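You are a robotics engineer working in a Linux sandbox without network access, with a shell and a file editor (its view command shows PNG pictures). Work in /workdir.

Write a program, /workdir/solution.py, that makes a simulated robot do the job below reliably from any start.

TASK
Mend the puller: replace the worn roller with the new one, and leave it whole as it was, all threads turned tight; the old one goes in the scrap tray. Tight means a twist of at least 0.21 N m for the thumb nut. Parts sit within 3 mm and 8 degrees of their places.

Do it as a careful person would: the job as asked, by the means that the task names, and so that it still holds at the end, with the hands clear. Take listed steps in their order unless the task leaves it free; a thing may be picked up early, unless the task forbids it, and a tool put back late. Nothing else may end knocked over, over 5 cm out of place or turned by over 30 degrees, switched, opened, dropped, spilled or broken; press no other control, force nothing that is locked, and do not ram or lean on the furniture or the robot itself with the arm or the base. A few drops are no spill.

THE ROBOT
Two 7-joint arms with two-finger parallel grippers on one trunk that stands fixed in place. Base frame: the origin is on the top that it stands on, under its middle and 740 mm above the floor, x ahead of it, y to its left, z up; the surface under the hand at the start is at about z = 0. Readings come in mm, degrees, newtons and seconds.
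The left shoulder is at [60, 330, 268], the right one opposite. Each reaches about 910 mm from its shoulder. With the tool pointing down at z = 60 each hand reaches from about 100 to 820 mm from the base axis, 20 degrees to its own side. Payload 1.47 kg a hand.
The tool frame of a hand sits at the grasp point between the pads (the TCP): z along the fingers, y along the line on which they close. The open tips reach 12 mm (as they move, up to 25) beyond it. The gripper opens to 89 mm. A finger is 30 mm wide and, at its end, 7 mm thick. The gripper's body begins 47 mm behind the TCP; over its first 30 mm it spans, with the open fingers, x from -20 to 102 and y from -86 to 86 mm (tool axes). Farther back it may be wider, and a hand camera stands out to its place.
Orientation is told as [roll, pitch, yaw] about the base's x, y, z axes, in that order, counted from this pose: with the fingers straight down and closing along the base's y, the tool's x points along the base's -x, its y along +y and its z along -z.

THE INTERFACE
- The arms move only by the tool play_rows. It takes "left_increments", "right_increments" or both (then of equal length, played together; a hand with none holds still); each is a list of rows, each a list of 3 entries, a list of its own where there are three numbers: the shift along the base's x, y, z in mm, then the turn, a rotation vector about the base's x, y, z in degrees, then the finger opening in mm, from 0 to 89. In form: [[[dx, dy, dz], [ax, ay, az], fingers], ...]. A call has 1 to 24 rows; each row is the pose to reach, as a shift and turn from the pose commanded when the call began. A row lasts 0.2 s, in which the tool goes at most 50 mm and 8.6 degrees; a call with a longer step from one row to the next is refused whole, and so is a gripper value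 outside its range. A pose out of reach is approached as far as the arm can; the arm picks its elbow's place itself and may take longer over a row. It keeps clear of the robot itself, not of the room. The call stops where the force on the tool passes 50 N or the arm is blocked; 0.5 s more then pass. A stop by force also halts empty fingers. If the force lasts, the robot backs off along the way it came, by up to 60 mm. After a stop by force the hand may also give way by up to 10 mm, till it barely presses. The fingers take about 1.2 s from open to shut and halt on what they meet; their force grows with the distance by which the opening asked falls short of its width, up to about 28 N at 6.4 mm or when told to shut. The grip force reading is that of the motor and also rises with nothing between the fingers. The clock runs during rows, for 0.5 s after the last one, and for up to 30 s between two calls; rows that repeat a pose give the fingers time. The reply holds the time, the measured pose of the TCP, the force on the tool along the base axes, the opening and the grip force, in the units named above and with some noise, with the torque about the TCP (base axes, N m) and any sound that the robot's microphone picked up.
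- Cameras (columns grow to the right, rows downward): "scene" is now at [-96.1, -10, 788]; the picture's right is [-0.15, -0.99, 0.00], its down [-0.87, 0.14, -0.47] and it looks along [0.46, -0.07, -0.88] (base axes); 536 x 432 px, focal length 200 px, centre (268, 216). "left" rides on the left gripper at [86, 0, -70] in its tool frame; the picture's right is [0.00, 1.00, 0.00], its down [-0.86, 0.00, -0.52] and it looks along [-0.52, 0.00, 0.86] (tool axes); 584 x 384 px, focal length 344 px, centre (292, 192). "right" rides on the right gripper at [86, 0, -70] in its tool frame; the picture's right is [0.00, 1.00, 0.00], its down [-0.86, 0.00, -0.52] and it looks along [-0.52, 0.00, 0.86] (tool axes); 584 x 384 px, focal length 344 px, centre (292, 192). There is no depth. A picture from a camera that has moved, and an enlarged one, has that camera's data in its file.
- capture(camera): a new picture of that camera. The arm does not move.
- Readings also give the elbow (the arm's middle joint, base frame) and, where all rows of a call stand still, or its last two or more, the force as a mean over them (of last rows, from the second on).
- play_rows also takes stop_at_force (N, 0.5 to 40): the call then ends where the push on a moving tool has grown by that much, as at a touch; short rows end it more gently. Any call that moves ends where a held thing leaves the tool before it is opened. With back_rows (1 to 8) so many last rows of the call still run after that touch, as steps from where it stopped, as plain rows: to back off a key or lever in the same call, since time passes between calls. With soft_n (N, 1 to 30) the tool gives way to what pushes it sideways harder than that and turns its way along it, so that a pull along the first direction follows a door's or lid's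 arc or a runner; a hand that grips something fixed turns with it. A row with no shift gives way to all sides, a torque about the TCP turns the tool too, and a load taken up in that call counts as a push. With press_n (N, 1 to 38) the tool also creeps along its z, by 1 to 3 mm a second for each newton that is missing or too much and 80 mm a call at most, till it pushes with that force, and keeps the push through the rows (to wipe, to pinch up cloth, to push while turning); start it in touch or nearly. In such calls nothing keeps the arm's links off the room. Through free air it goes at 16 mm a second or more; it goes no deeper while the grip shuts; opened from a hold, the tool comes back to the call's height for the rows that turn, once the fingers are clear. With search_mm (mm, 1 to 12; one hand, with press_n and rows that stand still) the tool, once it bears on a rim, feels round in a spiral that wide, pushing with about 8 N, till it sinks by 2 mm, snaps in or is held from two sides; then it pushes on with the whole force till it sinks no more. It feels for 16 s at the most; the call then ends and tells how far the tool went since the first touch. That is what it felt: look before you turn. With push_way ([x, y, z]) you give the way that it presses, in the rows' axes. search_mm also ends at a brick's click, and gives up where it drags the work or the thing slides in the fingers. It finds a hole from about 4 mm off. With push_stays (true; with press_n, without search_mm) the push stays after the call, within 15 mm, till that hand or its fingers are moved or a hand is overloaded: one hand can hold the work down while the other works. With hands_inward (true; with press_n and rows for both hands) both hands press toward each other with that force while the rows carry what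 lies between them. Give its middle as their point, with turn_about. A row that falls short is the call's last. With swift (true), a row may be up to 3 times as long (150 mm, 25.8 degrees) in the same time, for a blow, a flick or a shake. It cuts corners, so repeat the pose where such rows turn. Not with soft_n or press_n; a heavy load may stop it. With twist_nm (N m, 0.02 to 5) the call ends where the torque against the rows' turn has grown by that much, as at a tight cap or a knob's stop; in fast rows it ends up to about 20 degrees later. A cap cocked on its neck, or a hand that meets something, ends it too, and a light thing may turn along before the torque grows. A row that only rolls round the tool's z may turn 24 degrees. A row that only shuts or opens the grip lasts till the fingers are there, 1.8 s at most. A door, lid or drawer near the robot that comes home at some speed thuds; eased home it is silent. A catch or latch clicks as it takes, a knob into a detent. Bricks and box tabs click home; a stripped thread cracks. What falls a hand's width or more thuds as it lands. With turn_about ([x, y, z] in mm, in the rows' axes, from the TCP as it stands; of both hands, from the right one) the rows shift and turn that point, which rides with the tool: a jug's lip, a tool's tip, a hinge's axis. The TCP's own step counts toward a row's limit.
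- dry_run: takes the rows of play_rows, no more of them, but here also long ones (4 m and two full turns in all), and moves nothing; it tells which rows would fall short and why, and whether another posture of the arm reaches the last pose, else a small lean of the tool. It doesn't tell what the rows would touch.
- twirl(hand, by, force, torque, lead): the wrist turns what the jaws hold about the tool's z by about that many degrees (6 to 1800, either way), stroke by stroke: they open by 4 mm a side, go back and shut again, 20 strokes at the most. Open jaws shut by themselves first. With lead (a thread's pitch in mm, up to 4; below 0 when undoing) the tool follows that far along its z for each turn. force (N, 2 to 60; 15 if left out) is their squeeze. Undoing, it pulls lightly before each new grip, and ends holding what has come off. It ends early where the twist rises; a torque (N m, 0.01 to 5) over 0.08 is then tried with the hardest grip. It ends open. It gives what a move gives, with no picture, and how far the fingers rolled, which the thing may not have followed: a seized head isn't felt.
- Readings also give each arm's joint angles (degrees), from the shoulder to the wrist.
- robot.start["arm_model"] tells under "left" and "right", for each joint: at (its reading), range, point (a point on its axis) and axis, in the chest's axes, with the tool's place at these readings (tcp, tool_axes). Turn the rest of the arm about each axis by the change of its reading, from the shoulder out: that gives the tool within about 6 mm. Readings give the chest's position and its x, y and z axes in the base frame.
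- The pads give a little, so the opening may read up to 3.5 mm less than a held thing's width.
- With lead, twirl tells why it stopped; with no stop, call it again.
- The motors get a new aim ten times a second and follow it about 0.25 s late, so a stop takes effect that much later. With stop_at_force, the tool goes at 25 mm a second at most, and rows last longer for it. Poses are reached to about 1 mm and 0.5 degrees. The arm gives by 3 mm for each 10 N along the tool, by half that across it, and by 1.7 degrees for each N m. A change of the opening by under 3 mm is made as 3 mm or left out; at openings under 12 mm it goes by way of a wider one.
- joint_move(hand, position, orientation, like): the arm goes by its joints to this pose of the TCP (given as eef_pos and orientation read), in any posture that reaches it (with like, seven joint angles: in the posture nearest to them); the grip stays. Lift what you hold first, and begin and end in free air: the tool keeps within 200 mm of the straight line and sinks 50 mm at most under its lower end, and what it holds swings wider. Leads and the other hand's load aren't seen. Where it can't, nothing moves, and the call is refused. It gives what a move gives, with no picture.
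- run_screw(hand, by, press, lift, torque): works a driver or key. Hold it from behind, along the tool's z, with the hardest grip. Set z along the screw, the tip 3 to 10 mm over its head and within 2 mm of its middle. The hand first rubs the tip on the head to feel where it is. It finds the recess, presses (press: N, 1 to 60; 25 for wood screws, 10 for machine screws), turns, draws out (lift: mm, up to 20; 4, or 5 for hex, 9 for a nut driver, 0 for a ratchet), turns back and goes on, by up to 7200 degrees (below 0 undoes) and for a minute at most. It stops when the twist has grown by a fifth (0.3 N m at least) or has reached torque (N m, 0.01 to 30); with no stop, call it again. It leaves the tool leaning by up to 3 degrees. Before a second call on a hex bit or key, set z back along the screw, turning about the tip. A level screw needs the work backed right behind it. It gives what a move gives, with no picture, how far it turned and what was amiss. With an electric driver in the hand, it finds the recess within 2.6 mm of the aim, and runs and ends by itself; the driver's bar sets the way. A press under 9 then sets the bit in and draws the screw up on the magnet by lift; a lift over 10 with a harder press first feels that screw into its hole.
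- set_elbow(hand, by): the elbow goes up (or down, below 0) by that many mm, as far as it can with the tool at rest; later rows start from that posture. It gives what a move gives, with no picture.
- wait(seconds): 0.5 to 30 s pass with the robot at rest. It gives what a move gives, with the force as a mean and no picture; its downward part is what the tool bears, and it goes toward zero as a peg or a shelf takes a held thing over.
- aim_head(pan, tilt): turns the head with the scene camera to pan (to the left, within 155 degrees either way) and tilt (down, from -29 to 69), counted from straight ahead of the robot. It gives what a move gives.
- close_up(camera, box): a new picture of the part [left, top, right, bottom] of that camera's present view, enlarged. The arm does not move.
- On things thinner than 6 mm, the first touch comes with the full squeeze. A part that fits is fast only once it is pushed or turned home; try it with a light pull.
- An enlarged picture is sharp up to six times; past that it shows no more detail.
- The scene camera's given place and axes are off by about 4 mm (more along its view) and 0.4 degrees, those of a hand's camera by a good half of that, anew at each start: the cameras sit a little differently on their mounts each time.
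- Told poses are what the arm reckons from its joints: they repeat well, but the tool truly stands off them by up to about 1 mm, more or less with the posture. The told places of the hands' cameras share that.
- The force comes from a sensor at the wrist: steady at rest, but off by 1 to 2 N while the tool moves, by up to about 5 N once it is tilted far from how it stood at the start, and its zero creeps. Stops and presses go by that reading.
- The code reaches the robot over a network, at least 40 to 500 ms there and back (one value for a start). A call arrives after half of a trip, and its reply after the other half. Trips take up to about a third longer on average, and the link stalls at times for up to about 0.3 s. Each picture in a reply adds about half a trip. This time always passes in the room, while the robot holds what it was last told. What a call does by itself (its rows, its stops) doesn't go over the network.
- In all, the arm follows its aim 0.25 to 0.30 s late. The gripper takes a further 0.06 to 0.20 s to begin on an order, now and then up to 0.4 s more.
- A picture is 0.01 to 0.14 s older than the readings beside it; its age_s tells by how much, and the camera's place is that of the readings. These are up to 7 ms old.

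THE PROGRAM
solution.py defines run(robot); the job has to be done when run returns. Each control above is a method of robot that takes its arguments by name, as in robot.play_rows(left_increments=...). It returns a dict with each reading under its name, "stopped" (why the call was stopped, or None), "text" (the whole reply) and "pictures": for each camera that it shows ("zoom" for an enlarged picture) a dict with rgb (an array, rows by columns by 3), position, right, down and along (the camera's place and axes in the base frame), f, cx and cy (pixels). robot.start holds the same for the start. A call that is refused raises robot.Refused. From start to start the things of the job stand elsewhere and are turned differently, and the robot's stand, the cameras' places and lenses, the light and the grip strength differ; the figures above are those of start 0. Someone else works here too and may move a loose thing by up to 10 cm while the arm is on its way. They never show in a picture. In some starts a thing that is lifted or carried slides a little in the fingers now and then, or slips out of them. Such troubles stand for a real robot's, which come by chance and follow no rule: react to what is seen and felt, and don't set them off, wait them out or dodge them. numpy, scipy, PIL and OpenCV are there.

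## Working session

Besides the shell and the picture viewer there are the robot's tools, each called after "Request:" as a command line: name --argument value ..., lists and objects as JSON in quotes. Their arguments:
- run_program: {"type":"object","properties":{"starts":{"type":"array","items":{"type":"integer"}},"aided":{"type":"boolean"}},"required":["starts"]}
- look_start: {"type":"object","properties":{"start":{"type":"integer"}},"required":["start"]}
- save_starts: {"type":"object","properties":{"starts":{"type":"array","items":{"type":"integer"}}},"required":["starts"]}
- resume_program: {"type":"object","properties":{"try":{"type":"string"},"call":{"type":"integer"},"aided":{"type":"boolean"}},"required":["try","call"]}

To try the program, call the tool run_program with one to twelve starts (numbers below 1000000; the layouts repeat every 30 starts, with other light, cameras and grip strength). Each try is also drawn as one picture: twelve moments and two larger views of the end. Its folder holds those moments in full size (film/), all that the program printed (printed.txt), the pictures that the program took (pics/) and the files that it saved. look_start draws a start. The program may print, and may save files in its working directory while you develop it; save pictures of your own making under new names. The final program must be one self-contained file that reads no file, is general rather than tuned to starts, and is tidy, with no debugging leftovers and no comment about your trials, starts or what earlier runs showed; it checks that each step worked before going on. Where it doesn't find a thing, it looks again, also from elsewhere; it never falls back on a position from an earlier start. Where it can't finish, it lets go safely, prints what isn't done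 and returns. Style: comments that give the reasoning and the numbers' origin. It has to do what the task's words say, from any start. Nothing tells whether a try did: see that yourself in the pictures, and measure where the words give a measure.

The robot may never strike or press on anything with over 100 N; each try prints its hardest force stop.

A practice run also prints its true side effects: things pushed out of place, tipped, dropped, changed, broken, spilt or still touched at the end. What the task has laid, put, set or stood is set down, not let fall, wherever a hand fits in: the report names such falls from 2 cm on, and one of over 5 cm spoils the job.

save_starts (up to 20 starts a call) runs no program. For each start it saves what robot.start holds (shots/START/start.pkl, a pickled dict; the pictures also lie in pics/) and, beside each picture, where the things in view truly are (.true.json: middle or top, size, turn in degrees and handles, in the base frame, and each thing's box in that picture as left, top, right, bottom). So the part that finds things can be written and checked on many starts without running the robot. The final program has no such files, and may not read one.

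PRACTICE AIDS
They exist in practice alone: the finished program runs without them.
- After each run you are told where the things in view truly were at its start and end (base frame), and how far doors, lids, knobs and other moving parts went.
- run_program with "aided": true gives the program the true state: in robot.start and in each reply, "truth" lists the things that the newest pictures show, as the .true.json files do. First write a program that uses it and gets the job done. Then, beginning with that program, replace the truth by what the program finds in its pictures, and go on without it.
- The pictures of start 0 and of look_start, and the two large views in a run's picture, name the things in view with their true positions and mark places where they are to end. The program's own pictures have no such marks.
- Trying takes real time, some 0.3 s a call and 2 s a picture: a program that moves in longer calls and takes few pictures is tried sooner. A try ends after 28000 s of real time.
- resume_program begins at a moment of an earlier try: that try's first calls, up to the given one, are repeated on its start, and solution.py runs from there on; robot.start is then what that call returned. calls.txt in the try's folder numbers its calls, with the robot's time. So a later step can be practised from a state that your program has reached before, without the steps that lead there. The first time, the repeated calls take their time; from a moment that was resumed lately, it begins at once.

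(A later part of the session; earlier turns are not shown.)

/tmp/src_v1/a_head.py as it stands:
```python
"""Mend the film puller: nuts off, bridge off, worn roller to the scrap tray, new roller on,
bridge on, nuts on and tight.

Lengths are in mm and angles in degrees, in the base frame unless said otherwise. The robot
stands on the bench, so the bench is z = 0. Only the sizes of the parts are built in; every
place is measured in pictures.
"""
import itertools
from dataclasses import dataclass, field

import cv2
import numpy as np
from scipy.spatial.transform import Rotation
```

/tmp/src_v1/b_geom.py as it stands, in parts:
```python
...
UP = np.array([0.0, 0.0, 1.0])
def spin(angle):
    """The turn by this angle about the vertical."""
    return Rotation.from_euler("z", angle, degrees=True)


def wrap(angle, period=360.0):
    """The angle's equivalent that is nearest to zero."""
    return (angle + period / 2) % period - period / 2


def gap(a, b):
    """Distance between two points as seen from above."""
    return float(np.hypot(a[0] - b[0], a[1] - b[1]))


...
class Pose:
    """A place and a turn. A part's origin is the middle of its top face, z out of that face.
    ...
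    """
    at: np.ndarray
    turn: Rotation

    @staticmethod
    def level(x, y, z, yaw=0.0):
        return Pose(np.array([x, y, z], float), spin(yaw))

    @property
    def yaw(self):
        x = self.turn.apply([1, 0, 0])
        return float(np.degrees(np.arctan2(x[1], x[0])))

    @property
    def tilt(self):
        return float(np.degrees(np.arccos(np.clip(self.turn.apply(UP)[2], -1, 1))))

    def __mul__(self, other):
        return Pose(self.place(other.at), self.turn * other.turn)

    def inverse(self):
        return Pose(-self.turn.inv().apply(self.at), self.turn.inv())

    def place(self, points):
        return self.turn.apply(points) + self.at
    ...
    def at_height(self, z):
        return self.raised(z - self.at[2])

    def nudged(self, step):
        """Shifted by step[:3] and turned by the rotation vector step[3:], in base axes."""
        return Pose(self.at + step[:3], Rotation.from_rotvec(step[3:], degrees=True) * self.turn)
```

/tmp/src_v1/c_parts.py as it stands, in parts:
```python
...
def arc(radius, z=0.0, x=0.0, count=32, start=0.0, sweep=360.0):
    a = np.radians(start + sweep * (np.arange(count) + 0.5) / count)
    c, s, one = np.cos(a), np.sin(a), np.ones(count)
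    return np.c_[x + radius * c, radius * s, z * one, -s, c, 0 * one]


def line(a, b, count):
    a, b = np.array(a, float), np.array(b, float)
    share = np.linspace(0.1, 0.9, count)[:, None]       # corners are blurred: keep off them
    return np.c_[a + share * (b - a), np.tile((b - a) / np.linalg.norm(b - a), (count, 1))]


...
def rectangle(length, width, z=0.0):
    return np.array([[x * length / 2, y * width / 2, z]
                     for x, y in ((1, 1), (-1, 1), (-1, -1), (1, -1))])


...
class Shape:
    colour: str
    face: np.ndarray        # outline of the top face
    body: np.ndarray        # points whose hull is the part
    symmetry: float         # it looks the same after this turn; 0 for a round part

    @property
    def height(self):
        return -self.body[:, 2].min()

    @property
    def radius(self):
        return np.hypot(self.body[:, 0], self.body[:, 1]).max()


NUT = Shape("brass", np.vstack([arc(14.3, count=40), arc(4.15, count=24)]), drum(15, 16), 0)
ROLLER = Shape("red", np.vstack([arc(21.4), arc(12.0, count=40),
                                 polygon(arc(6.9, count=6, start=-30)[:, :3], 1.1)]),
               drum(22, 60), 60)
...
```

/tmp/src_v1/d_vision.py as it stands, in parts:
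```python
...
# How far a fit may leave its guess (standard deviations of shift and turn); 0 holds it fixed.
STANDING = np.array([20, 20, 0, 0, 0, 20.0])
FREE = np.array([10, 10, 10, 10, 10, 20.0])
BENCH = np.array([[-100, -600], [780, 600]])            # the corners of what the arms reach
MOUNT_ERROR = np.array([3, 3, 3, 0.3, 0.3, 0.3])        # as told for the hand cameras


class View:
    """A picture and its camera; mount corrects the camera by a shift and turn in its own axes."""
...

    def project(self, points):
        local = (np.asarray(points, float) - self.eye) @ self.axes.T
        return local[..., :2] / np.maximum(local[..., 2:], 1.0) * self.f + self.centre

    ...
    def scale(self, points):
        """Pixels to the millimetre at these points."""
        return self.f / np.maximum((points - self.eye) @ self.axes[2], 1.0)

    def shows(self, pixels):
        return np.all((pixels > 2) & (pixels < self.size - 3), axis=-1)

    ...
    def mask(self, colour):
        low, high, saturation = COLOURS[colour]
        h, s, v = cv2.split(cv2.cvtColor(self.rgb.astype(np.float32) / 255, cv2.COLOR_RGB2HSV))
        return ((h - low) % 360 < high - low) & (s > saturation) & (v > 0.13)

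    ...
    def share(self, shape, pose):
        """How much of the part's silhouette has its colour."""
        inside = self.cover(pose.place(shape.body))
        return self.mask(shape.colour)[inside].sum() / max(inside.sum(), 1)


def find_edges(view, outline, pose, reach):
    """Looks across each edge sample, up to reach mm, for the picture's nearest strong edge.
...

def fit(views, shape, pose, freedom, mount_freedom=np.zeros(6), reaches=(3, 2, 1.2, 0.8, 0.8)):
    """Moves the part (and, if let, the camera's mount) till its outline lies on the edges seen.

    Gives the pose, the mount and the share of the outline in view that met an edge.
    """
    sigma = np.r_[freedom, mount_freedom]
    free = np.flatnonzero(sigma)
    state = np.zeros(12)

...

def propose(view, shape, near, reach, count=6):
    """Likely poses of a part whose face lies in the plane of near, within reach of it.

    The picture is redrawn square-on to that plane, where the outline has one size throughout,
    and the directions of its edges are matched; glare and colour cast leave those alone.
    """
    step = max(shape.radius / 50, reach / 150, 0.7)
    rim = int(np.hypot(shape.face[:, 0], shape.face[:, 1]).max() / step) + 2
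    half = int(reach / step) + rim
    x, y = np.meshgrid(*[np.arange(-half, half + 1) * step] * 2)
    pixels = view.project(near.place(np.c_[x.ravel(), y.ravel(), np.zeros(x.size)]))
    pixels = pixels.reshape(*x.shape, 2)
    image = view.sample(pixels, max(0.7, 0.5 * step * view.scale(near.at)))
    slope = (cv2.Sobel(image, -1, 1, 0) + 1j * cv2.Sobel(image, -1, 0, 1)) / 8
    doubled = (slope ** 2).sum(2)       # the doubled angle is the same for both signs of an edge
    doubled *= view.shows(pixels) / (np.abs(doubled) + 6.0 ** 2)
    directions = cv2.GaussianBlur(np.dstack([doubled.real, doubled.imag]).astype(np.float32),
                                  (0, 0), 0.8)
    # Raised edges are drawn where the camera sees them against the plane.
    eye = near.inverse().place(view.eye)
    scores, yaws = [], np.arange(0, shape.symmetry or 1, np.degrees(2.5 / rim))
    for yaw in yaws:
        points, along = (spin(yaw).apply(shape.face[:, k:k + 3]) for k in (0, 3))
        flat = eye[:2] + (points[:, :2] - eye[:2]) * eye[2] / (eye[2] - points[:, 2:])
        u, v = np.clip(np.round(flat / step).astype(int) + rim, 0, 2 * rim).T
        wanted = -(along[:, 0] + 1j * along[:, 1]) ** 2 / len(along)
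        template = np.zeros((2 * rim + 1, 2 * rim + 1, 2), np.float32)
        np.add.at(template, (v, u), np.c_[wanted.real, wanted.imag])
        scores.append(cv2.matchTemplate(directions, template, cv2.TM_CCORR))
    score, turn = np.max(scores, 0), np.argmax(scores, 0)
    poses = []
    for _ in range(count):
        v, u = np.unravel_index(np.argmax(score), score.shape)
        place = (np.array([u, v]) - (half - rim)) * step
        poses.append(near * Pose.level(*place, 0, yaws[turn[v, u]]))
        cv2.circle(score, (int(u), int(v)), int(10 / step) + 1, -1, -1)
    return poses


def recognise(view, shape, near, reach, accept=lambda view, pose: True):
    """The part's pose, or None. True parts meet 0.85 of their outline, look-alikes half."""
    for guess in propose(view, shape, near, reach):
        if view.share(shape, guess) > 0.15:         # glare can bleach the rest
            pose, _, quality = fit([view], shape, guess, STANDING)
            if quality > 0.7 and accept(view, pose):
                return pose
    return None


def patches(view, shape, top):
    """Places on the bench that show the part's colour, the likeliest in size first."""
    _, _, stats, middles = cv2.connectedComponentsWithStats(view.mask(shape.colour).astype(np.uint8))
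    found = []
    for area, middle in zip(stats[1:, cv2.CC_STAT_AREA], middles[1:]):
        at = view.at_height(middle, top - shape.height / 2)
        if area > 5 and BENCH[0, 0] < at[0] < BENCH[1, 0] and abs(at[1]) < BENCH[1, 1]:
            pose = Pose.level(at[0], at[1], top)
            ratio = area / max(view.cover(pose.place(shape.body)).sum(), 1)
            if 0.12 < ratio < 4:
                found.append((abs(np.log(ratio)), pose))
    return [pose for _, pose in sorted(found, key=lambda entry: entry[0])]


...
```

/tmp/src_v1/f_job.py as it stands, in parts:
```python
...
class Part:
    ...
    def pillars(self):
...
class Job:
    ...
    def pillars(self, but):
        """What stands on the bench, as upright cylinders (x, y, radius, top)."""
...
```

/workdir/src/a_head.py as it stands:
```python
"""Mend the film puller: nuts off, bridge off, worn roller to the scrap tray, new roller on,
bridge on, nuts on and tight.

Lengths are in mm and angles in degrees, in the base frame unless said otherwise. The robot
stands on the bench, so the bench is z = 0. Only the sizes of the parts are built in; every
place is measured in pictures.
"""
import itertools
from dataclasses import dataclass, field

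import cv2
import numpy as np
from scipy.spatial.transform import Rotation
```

```bash
cd /workdir && python - <<'EOF'
import re
def sub(path, old, new, count=1):
    s=open(path).read(); assert old in s, (path, old); open(path,'w').write(s.replace(old,new,count))
sub('src/a_head.py','from dataclasses import dataclass, field','from dataclasses import dataclass')
sub('src/b_geom.py','''def wrap(''','''def pitch(angle):
    """The turn by this angle about y, the line on which the fingers close."""
    return Rotation.from_euler("y", angle, degrees=True)


def wrap(''')
sub('src/b_geom.py','''    def nudged(self, step):''','''    def back(self, by):
        """Drawn back along its own z."""
        return Pose(self.place(by * UP), self.turn)

    def spun(self, angle):
        """Turned about its own z."""
        return Pose(self.at, self.turn * spin(angle))

    def nudged(self, step):''')
s=open('src/b_geom.py').read()
open('src/b_geom.py','w').write(s.rstrip('\n')+'\n\n\nORIGIN = Pose.level(0, 0, 0)\n')

sub('src/c_parts.py','''    symmetry: float         # it looks the same after this turn; 0 for a round part

''','''    symmetry: float         # it looks the same after this turn; 0 for a round part
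    upright = ORIGIN

    def outline(self, eye):
        return self.face

''')
sub('src/c_parts.py','''NUT = Shape(''','''class Lying(Shape):
    """A round part on its side. The origin is over its middle, x runs along its axis, and the
    end at -x counts as the top face, since both ends are alike."""

    def __init__(self, shape):
        self.shape = shape
        self.upright = Pose(np.array([-shape.height / 2, 0, -shape.radius]), pitch(-90))
        super().__init__(shape.colour, None, self.upright.place(shape.body), 180)

    def outline(self, eye):
        """What shows of both rims from there, and the two lines where the side turns away."""
        x, y, z = self.upright.inverse().place(eye)
        radius, length = self.shape.radius, self.shape.height
        half = np.degrees(np.arccos(radius / max(np.hypot(x, y), radius)))
        start = np.degrees(np.arctan2(y, x)) - half
        nearer = 0 if z > -length / 2 else -length
        edges = [arc(radius, end, 0, 16, start, 2 * half) for end in (0, -length)]
        edges.append(arc(radius, nearer, 0, 16, start + 2 * half, 360 - 2 * half))
        for angle in (start, start + 2 * half):
            rim = spin(angle).apply([radius, 0, 0])
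            edges.append(line(rim, rim - length * UP, 16))
        edges = np.vstack(edges)
        return np.c_[self.upright.place(edges[:, :3]), self.upright.turn.apply(edges[:, 3:])]


NUT = Shape(''')
s=open('src/c_parts.py').read()
open('src/c_parts.py','w').write(s.rstrip('\n')+'\nLYING = {shape: Lying(shape) for shape in (NUT, ROLLER)}\n')

p='src/d_vision.py'
sub(p,'''STANDING = np.array([20, 20, 0, 0, 0, 20.0])
FREE = np.array([10, 10, 10, 10, 10, 20.0])
''','''STANDING = np.array([20, 20, 0, 0, 0, 20.0])
SLIDING = np.array([5, 1, 5, 0, 10, 10.0])              # between the pads
''')
sub(p,'''MOUNT_ERROR = np.array([3, 3, 3, 0.3, 0.3, 0.3])        # as told for the hand cameras
''','''MOUNT_ERROR = np.array([3, 3, 3, 0.3, 0.3, 0.3])        # as told for the hand cameras
# A hand camera's told place and axes in the hand's frame.
CAMERA = Pose(np.array([-86, 0, 70.4]), Rotation.from_euler("xz", [148.85, 90], degrees=True))
''')
sub(p,'''    def project(self, points):''','''    @property
    def hand(self):
        """The pose of the hand that carries this camera. Unlike the arm's reading, which strays
        by up to 1.5 mm with the posture, it is rigid with the picture."""
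        axes = np.array([self.picture[key] for key in ("right", "down", "along")], float)
        told = Pose(np.array(self.picture["position"], float), Rotation.from_matrix(axes.T))
        return told * CAMERA.inverse()

    def project(self, points):''')
s=open(p).read()
a=s.index('def fit('); b=s.index('def propose(')
s=s[:a]+'''def fit(views, shape, guess, freedom, mount_freedom=np.zeros(6), reaches=(3, 2, 1.2, 0.8, 0.8)):
    """Moves the part (and, if let, the camera's mount) till its outline lies on the edges seen.

    Gives the pose, the mount and the share of the outline in view that met an edge.
    """
    sigma = np.r_[freedom, mount_freedom]
    free = np.flatnonzero(sigma)
    state = np.zeros(12)

    def scene(state):
        return (guess * ORIGIN.nudged(state[:6]),
                [View(view.picture, view.mount + state[6:]) for view in views])

    def misfit(state):
        pose, moved = scene(state)
        return np.concatenate([
            ((view.project(pose.place(outline[:, :3])) - pixels) * across).sum(1)
            for view, outline, (pixels, across, _) in zip(moved, outlines, edges)])

    for reach in reaches:
        pose, moved = scene(state)
        outlines = [shape.outline(pose.inverse().place(view.eye)) for view in moved]
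        edges = [find_edges(view, outline, pose, reach) for view, outline in zip(moved, outlines)]
        found = np.concatenate([edge[2] for edge in edges])
        slack = np.concatenate([
            np.maximum(0.25 * reach * view.scale(pose.place(outline[:, :3])), 0.5)
            for view, outline in zip(moved, outlines)])
        for _ in range(3):
            miss = misfit(state) / slack
            slopes = np.stack([(misfit(state + 0.01 * np.eye(12)[k]) / slack - miss) / 0.01
                               for k in free], 1)
            weight = found / (1 + miss ** 2) ** 2       # stray edges count for little
            normal = (slopes.T * weight) @ slopes + np.diag(sigma[free] ** -2.0)
            state[free] -= np.linalg.solve(normal, slopes.T @ (weight * miss)
                                           + state[free] / sigma[free] ** 2)
    pose, moved = scene(state)
    shown = np.concatenate([view.shows(edge[0]) for view, edge in zip(moved, edges)])
    met = found & (np.abs(misfit(state)) < 2 * slack)
    # A part that is mostly out of the picture must not pass on the rest.
    return pose, moved[0].mount, met.sum() / max(shown.sum(), 0.6 * len(shown))


'''+s[b:]
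open(p,'w').write(s)
sub(p,'''    rim = int(np.hypot(shape.face[:, 0], shape.face[:, 1]).max() / step) + 2
''','''    eye = near.inverse().place(view.eye)
    templates = []
    for yaw in np.arange(0, shape.symmetry or 1, np.degrees(2.5 * step / shape.radius)):
        outline = shape.outline(spin(-yaw).apply(eye))
        # Edges off the plane are drawn where the camera sees them against it.
        starts, ends = (spin(yaw).apply(outline[:, :3] + k * outline[:, 3:]) - eye for k in (0, 0.1))
        starts, ends = (eye[:2] - p[:, :2] * eye[2] / p[:, 2:] for p in (starts, ends))
        along = (ends - starts) @ [1, 1j]
        templates.append((yaw, np.round(starts / step).astype(int), -np.exp(2j * np.angle(along))))
    rim = max(np.abs(cells).max() for _, cells, _ in templates)
''')
s=open(p).read()
a=s.index('    # Raised edges are drawn where'); b=s.index('    score, turn = np.max(scores')
s=s[:a]+'''    scores = []
    for _, cells, wanted in templates:
        template = np.zeros((2 * rim + 1, 2 * rim + 1, 2), np.float32)
        np.add.at(template, (cells[:, 1] + rim, cells[:, 0] + rim), np.c_[wanted.real, wanted.imag])
        scores.append(cv2.matchTemplate(directions, template, cv2.TM_CCORR))
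'''+s[b:]
s=s.replace("yaws[turn[v, u]]","templates[turn[v, u]][0]")
open(p,'w').write(s)
sub(p,'''        if view.share(shape, guess) > 0.15:         # glare can bleach the rest
''','''        # Glare can bleach a top face, all but its rim; a curved side keeps most of its colour.
        if view.share(shape, guess) > (0.5 if isinstance(shape, Lying) else 0.04):
''')
sub(p,'''    _, _, stats, middles = cv2.connectedComponentsWithStats(view.mask(shape.colour).astype(np.uint8))
''','''    mask = cv2.dilate(view.mask(shape.colour).astype(np.uint8), np.ones((3, 3)))    # joins rims
    _, _, stats, middles = cv2.connectedComponentsWithStats(mask)
''')
sub(p,"if area > 5 and BENCH","if area > 12 and BENCH")
sub(p,"if 0.12 < ratio < 4:","if 0.12 < ratio < 5:")
EOF
cat > src/e_arm.py <<'EOF'


# ------------------------------------------------------------------------------ moving

CLEAR = 122.0       # a carried part's underside passes 12 mm over the puller
HOVER = 180.0       # the TCP's height for a look round; the whole puller is then in the picture
PARKED = 330.0      # over the leaflet's top
TIPS = 25.0         # the fingers reach this far beyond the TCP
TOUCH = 4.0         # N; twice the force reading's error in motion
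GIVE = 0.15         # mm a newton, by which the arm yields across the tool


class Failure(Exception):
    """A step cannot be done."""


class Dropped(Exception):
    """The held part has left the fingers; the arguments are the arm and the part."""


class Arm:
    """One arm. Rows count from the commanded pose, so that is kept here as the aim."""

    def __init__(self, robot, side):
        self.robot, self.side = robot, side
        self.sign = 1 if side == "left" else -1
        self.reply = robot.start
        self.shoulder = np.add(self.reply["chest position"],
                               self.reply["arm_model"][side]["point"][0])
        self.aim = self.pose
        self.opening = 89.0
        self.load = None            # the part in the fingers,
        self.held = None            # and its pose in the hand's frame
        self.mount = np.zeros(6)    # the camera's error

    def read(self, name):
        return np.array(self.reply[f"{self.side}_{name}"], float)

    @property
    def pose(self):
        return Pose(self.read("eef_pos"),
                    Rotation.from_euler("xyz", self.read("orientation"), degrees=True))

    def polar(self, at):
        x, y = at[:2] - self.shoulder[:2]
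        return np.hypot(x, y), np.degrees(np.arctan2(y, x))

    def wrist(self, pose):
        """The hand's yaw from the line out of the shoulder. The last joint is in the middle of
        its range at 180 and cannot pass through 0."""
        return (pose.yaw - self.polar(pose.at)[1]) % 360

    def hand_at(self, at, wrist):
        return Pose.level(*at, self.polar(at)[1] + wrist)

    def along(self, pose):
        """The hand's pose there with the fingers closing across its x, the easier way round."""
        hands = [Pose.level(*pose.at, pose.yaw + turn) for turn in (0, 180)]
        return min(hands, key=lambda hand: abs(self.wrist(hand) - 180))

    def route(self, start, goal):
        """Poses a row apart on a straight line, bent round the arm's own foot if need be, and
        turning the way that the wrist can. A load goes at 100 mm a second, so that it does not
        fly far if it slips."""
        def coordinates(pose, wrist):
            return np.r_[pose.at, wrist, (spin(-pose.yaw) * pose.turn).as_rotvec(degrees=True)]

        def trace(count):
            poses = []
            for x, y, z, wrist, *lean in np.linspace(first, last, count + 1):
                radius, bearing = self.polar(np.array([x, y]))
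                x, y, _ = self.shoulder + spin(bearing).apply([max(radius, nearest), 0, 0])
                poses.append(Pose.level(x, y, z, bearing + wrist) * ORIGIN.nudged(np.r_[0, 0, 0, lean]))
            return poses

        joint = 180 + self.sign * self.read("joint angles")[6]
        first = coordinates(start, joint + wrap(self.wrist(start) - joint))
        last = coordinates(goal, self.wrist(goal))
        nearest = min(self.polar(start.at)[0], self.polar(goal.at)[0], 300)
        trial = trace(20)
        strides = [a.inverse() * b for a, b in zip(trial, trial[1:])]
        rows = max(max(np.linalg.norm(stride.at) / (20 if self.load else 35),
                       np.degrees(stride.turn.magnitude()) / 7.5) for stride in strides)
        return trace(int(20 * rows) + 1)[1:]

    def steps(self, poses):
        """The poses as shifts and rotation vectors from the aim, running on past half a turn."""
        steps, last = [], np.zeros(3)
        for pose in poses:
            turn = (pose.turn * self.aim.turn.inv()).as_rotvec(degrees=True)
            if np.linalg.norm(turn - last) > 180:
                turn *= 1 - 360 / np.linalg.norm(turn)
            steps.append(np.r_[pose.at - self.aim.at, turn])
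            last = turn
        return steps

    def rows(self, steps):
        return {f"{self.side}_increments":
                [[step[:3].tolist(), step[3:].tolist(), float(self.opening)] for step in steps]}

    def play(self, steps, **options):
        """Plays the steps (shift and rotation vector each) and tells why they stopped, if so."""
        self.reply = self.robot.play_rows(**self.rows(steps), **options)
        self.aim = self.aim.nudged(steps[-1])
        if self.reply["stopped"] or np.linalg.norm(self.aim.at - self.pose.at) > 5:
            self.aim = self.pose
        if self.load and not self.holds(self.load):
            part, self.load = self.load, None
            raise Dropped(self, part)
        return self.reply["stopped"]

    def holds(self, part):
        return -6 < self.read("grip_width") - part.width < 3    # the pads give up to 3.5 mm

    def reaches(self, goals):
        """Whether the arm can go through these poses in turn."""
        routes = [self.route(a, b) for a, b in zip([self.aim] + goals, goals)]
        stride = sum(map(len, routes)) // (24 - len(routes)) + 1
        poses = [pose for route in routes for pose in route[::-stride][::-1]]
        try:
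            return "fall short" not in self.robot.dry_run(**self.rows(self.steps(poses)))["text"]
        except self.robot.Refused:
            return False

    def go(self, *goals):
        """A move through free air."""
        for goal in goals:
            poses = self.route(self.aim, goal)
            for first in range(0, len(poses), 24):
                stopped = self.play(self.steps(poses[first:first + 24]))
                if stopped:
                    raise Failure(f"the {self.side} arm was stopped: {stopped}")
            if np.linalg.norm(self.pose.at - goal.at) > 5:
                raise Failure(f"the {self.side} arm does not reach {goal.at.round()}")
            # Each move lands 0.3 mm off at random, so readings only nudge the aim.
            self.aim = self.aim.nudged(0.3 * self.steps([self.pose])[0])

    def rise(self, z=HOVER):
        if self.aim.at[2] < z - 2:
            self.go(self.aim.at_height(z))

    def park(self):
        """Out to the side, clear of the other arm and out of the head camera's way."""
        place = self.hand_at(self.shoulder * [1, 1, 0] + [200, 310 * self.sign, PARKED], 180)
        if gap(self.aim.at, place.at) > 20:
            self.rise(PARKED)
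            self.go(place)

    def feel(self, way, slow=0.0):
        """Moves by this shift, the last slow mm at 5 mm a second; tells whether it touched."""
        length = np.linalg.norm(way)
        fast = max(length - slow, 0)
        marks = np.r_[np.linspace(0, fast, int(np.ceil(fast / 45)) + 1)[1:],
                      np.linspace(fast, length, min(int(np.ceil(length - fast)), 18) + 1)[1:]]
        steps = [np.r_[way * mark / length, 0, 0, 0] for mark in marks]
        return bool(steps and self.play(steps, stop_at_force=TOUCH))

    def give_way(self):
        """Follows a push from the side, such as a pin's on a part that slides along it."""
        self.play([np.r_[GIVE * self.read("contact_force")[:2], 0, 0, 0, 0]])

    def sink(self, goal, slow=0.0, beyond=0.0, way=-UP):
        """Goes along the way as far as the goal, and feels on for beyond mm; tells how far
        short of the goal the hand was held up.

        A stop may be only a chamfer pushing the part aside, so the hand gives way and goes on
        for as long as it gains.
        """
        left = (goal.at - self.pose.at) @ way
        while True:
            touched = self.feel(way * ((goal.at - self.aim.at) @ way + beyond), slow + beyond)
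            before, left = left, (goal.at - self.pose.at) @ way
            push = self.read("contact_force")
            if not touched or left < 1 or before - left < 0.7 or -push @ way > TOUCH:
                return left
            self.give_way()

    def roll(self, angle, rise=0.0, **options):
        """Turns the hand about the vertical, at the 24 degrees a row that pure rolls may take."""
        count = int(abs(angle) / 23.9) + 1
        return self.play([np.array([0, 0, rise, 0, 0, angle]) * (k + 1) / count
                          for k in range(count)], **options)

    def fingers(self, opening):
        self.load = None
        if opening != self.opening:
            self.opening = opening
            self.play([np.zeros(6)])

    def grip(self, part, held):
        self.fingers(0.0)
        self.load, self.held = part if self.holds(part) else None, held
        return self.load is not None

    def view(self):
        return View(self.robot.capture(camera=self.side)["pictures"][self.side], self.mount)


def enlarge(robot, camera, view, pose, radius):
    """A close-up of the part of the camera's whole view that shows this much round the pose."""
    pixels = view.project(pose.place(rectangle(2 * radius, 2 * radius)))
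    middle = (pixels.min(0) + pixels.max(0)) / 2
    half = view.size / 2 * np.clip((np.ptp(pixels, axis=0) / view.size).max(), 1 / 6, 1)
    middle = np.clip(middle, half, view.size - half)
    box = [int(round(value)) for value in (*(middle - half), *(middle + half))]
    return View(robot.close_up(camera=camera, box=box)["pictures"]["zoom"], view.mount)


def hand_points(opening):
    """Points that fill the finger tips, their links, the camera's bracket and the wrist."""
    boxes = [((-15, 15), opening / 2 + 12, (-TIPS, 5)), ((-20, 20), opening / 2 + 41, (5, 47)),
             ((-102, 20), 45, (47, 110)), ((-45, 45), 45, (110, 230))]
    return np.array([point for x, half, z in boxes for point in itertools.product(
        *[np.linspace(a, b, int((b - a) / 20) + 2) for a, b in (x, (-half, half), z)])])


def clearance(points, pillars):
    """The least distance between the points and the upright pillars (x, y, radius, top), up to
    100 mm; below zero where they meet."""
    near = pillars[np.all(np.abs(pillars[:, :2] - points[:, :2].mean(0))
                          < np.ptp(points[:, :2], axis=0) + pillars[:, 2:3] + 100, axis=1)]
    x, y, z = points.T[..., None]
    beside = np.hypot(x - near[:, 0], y - near[:, 1]) - near[:, 2]
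    return np.maximum(beside, z - near[:, 3]).min(initial=100)
EOF
```

```text
(no output)
```

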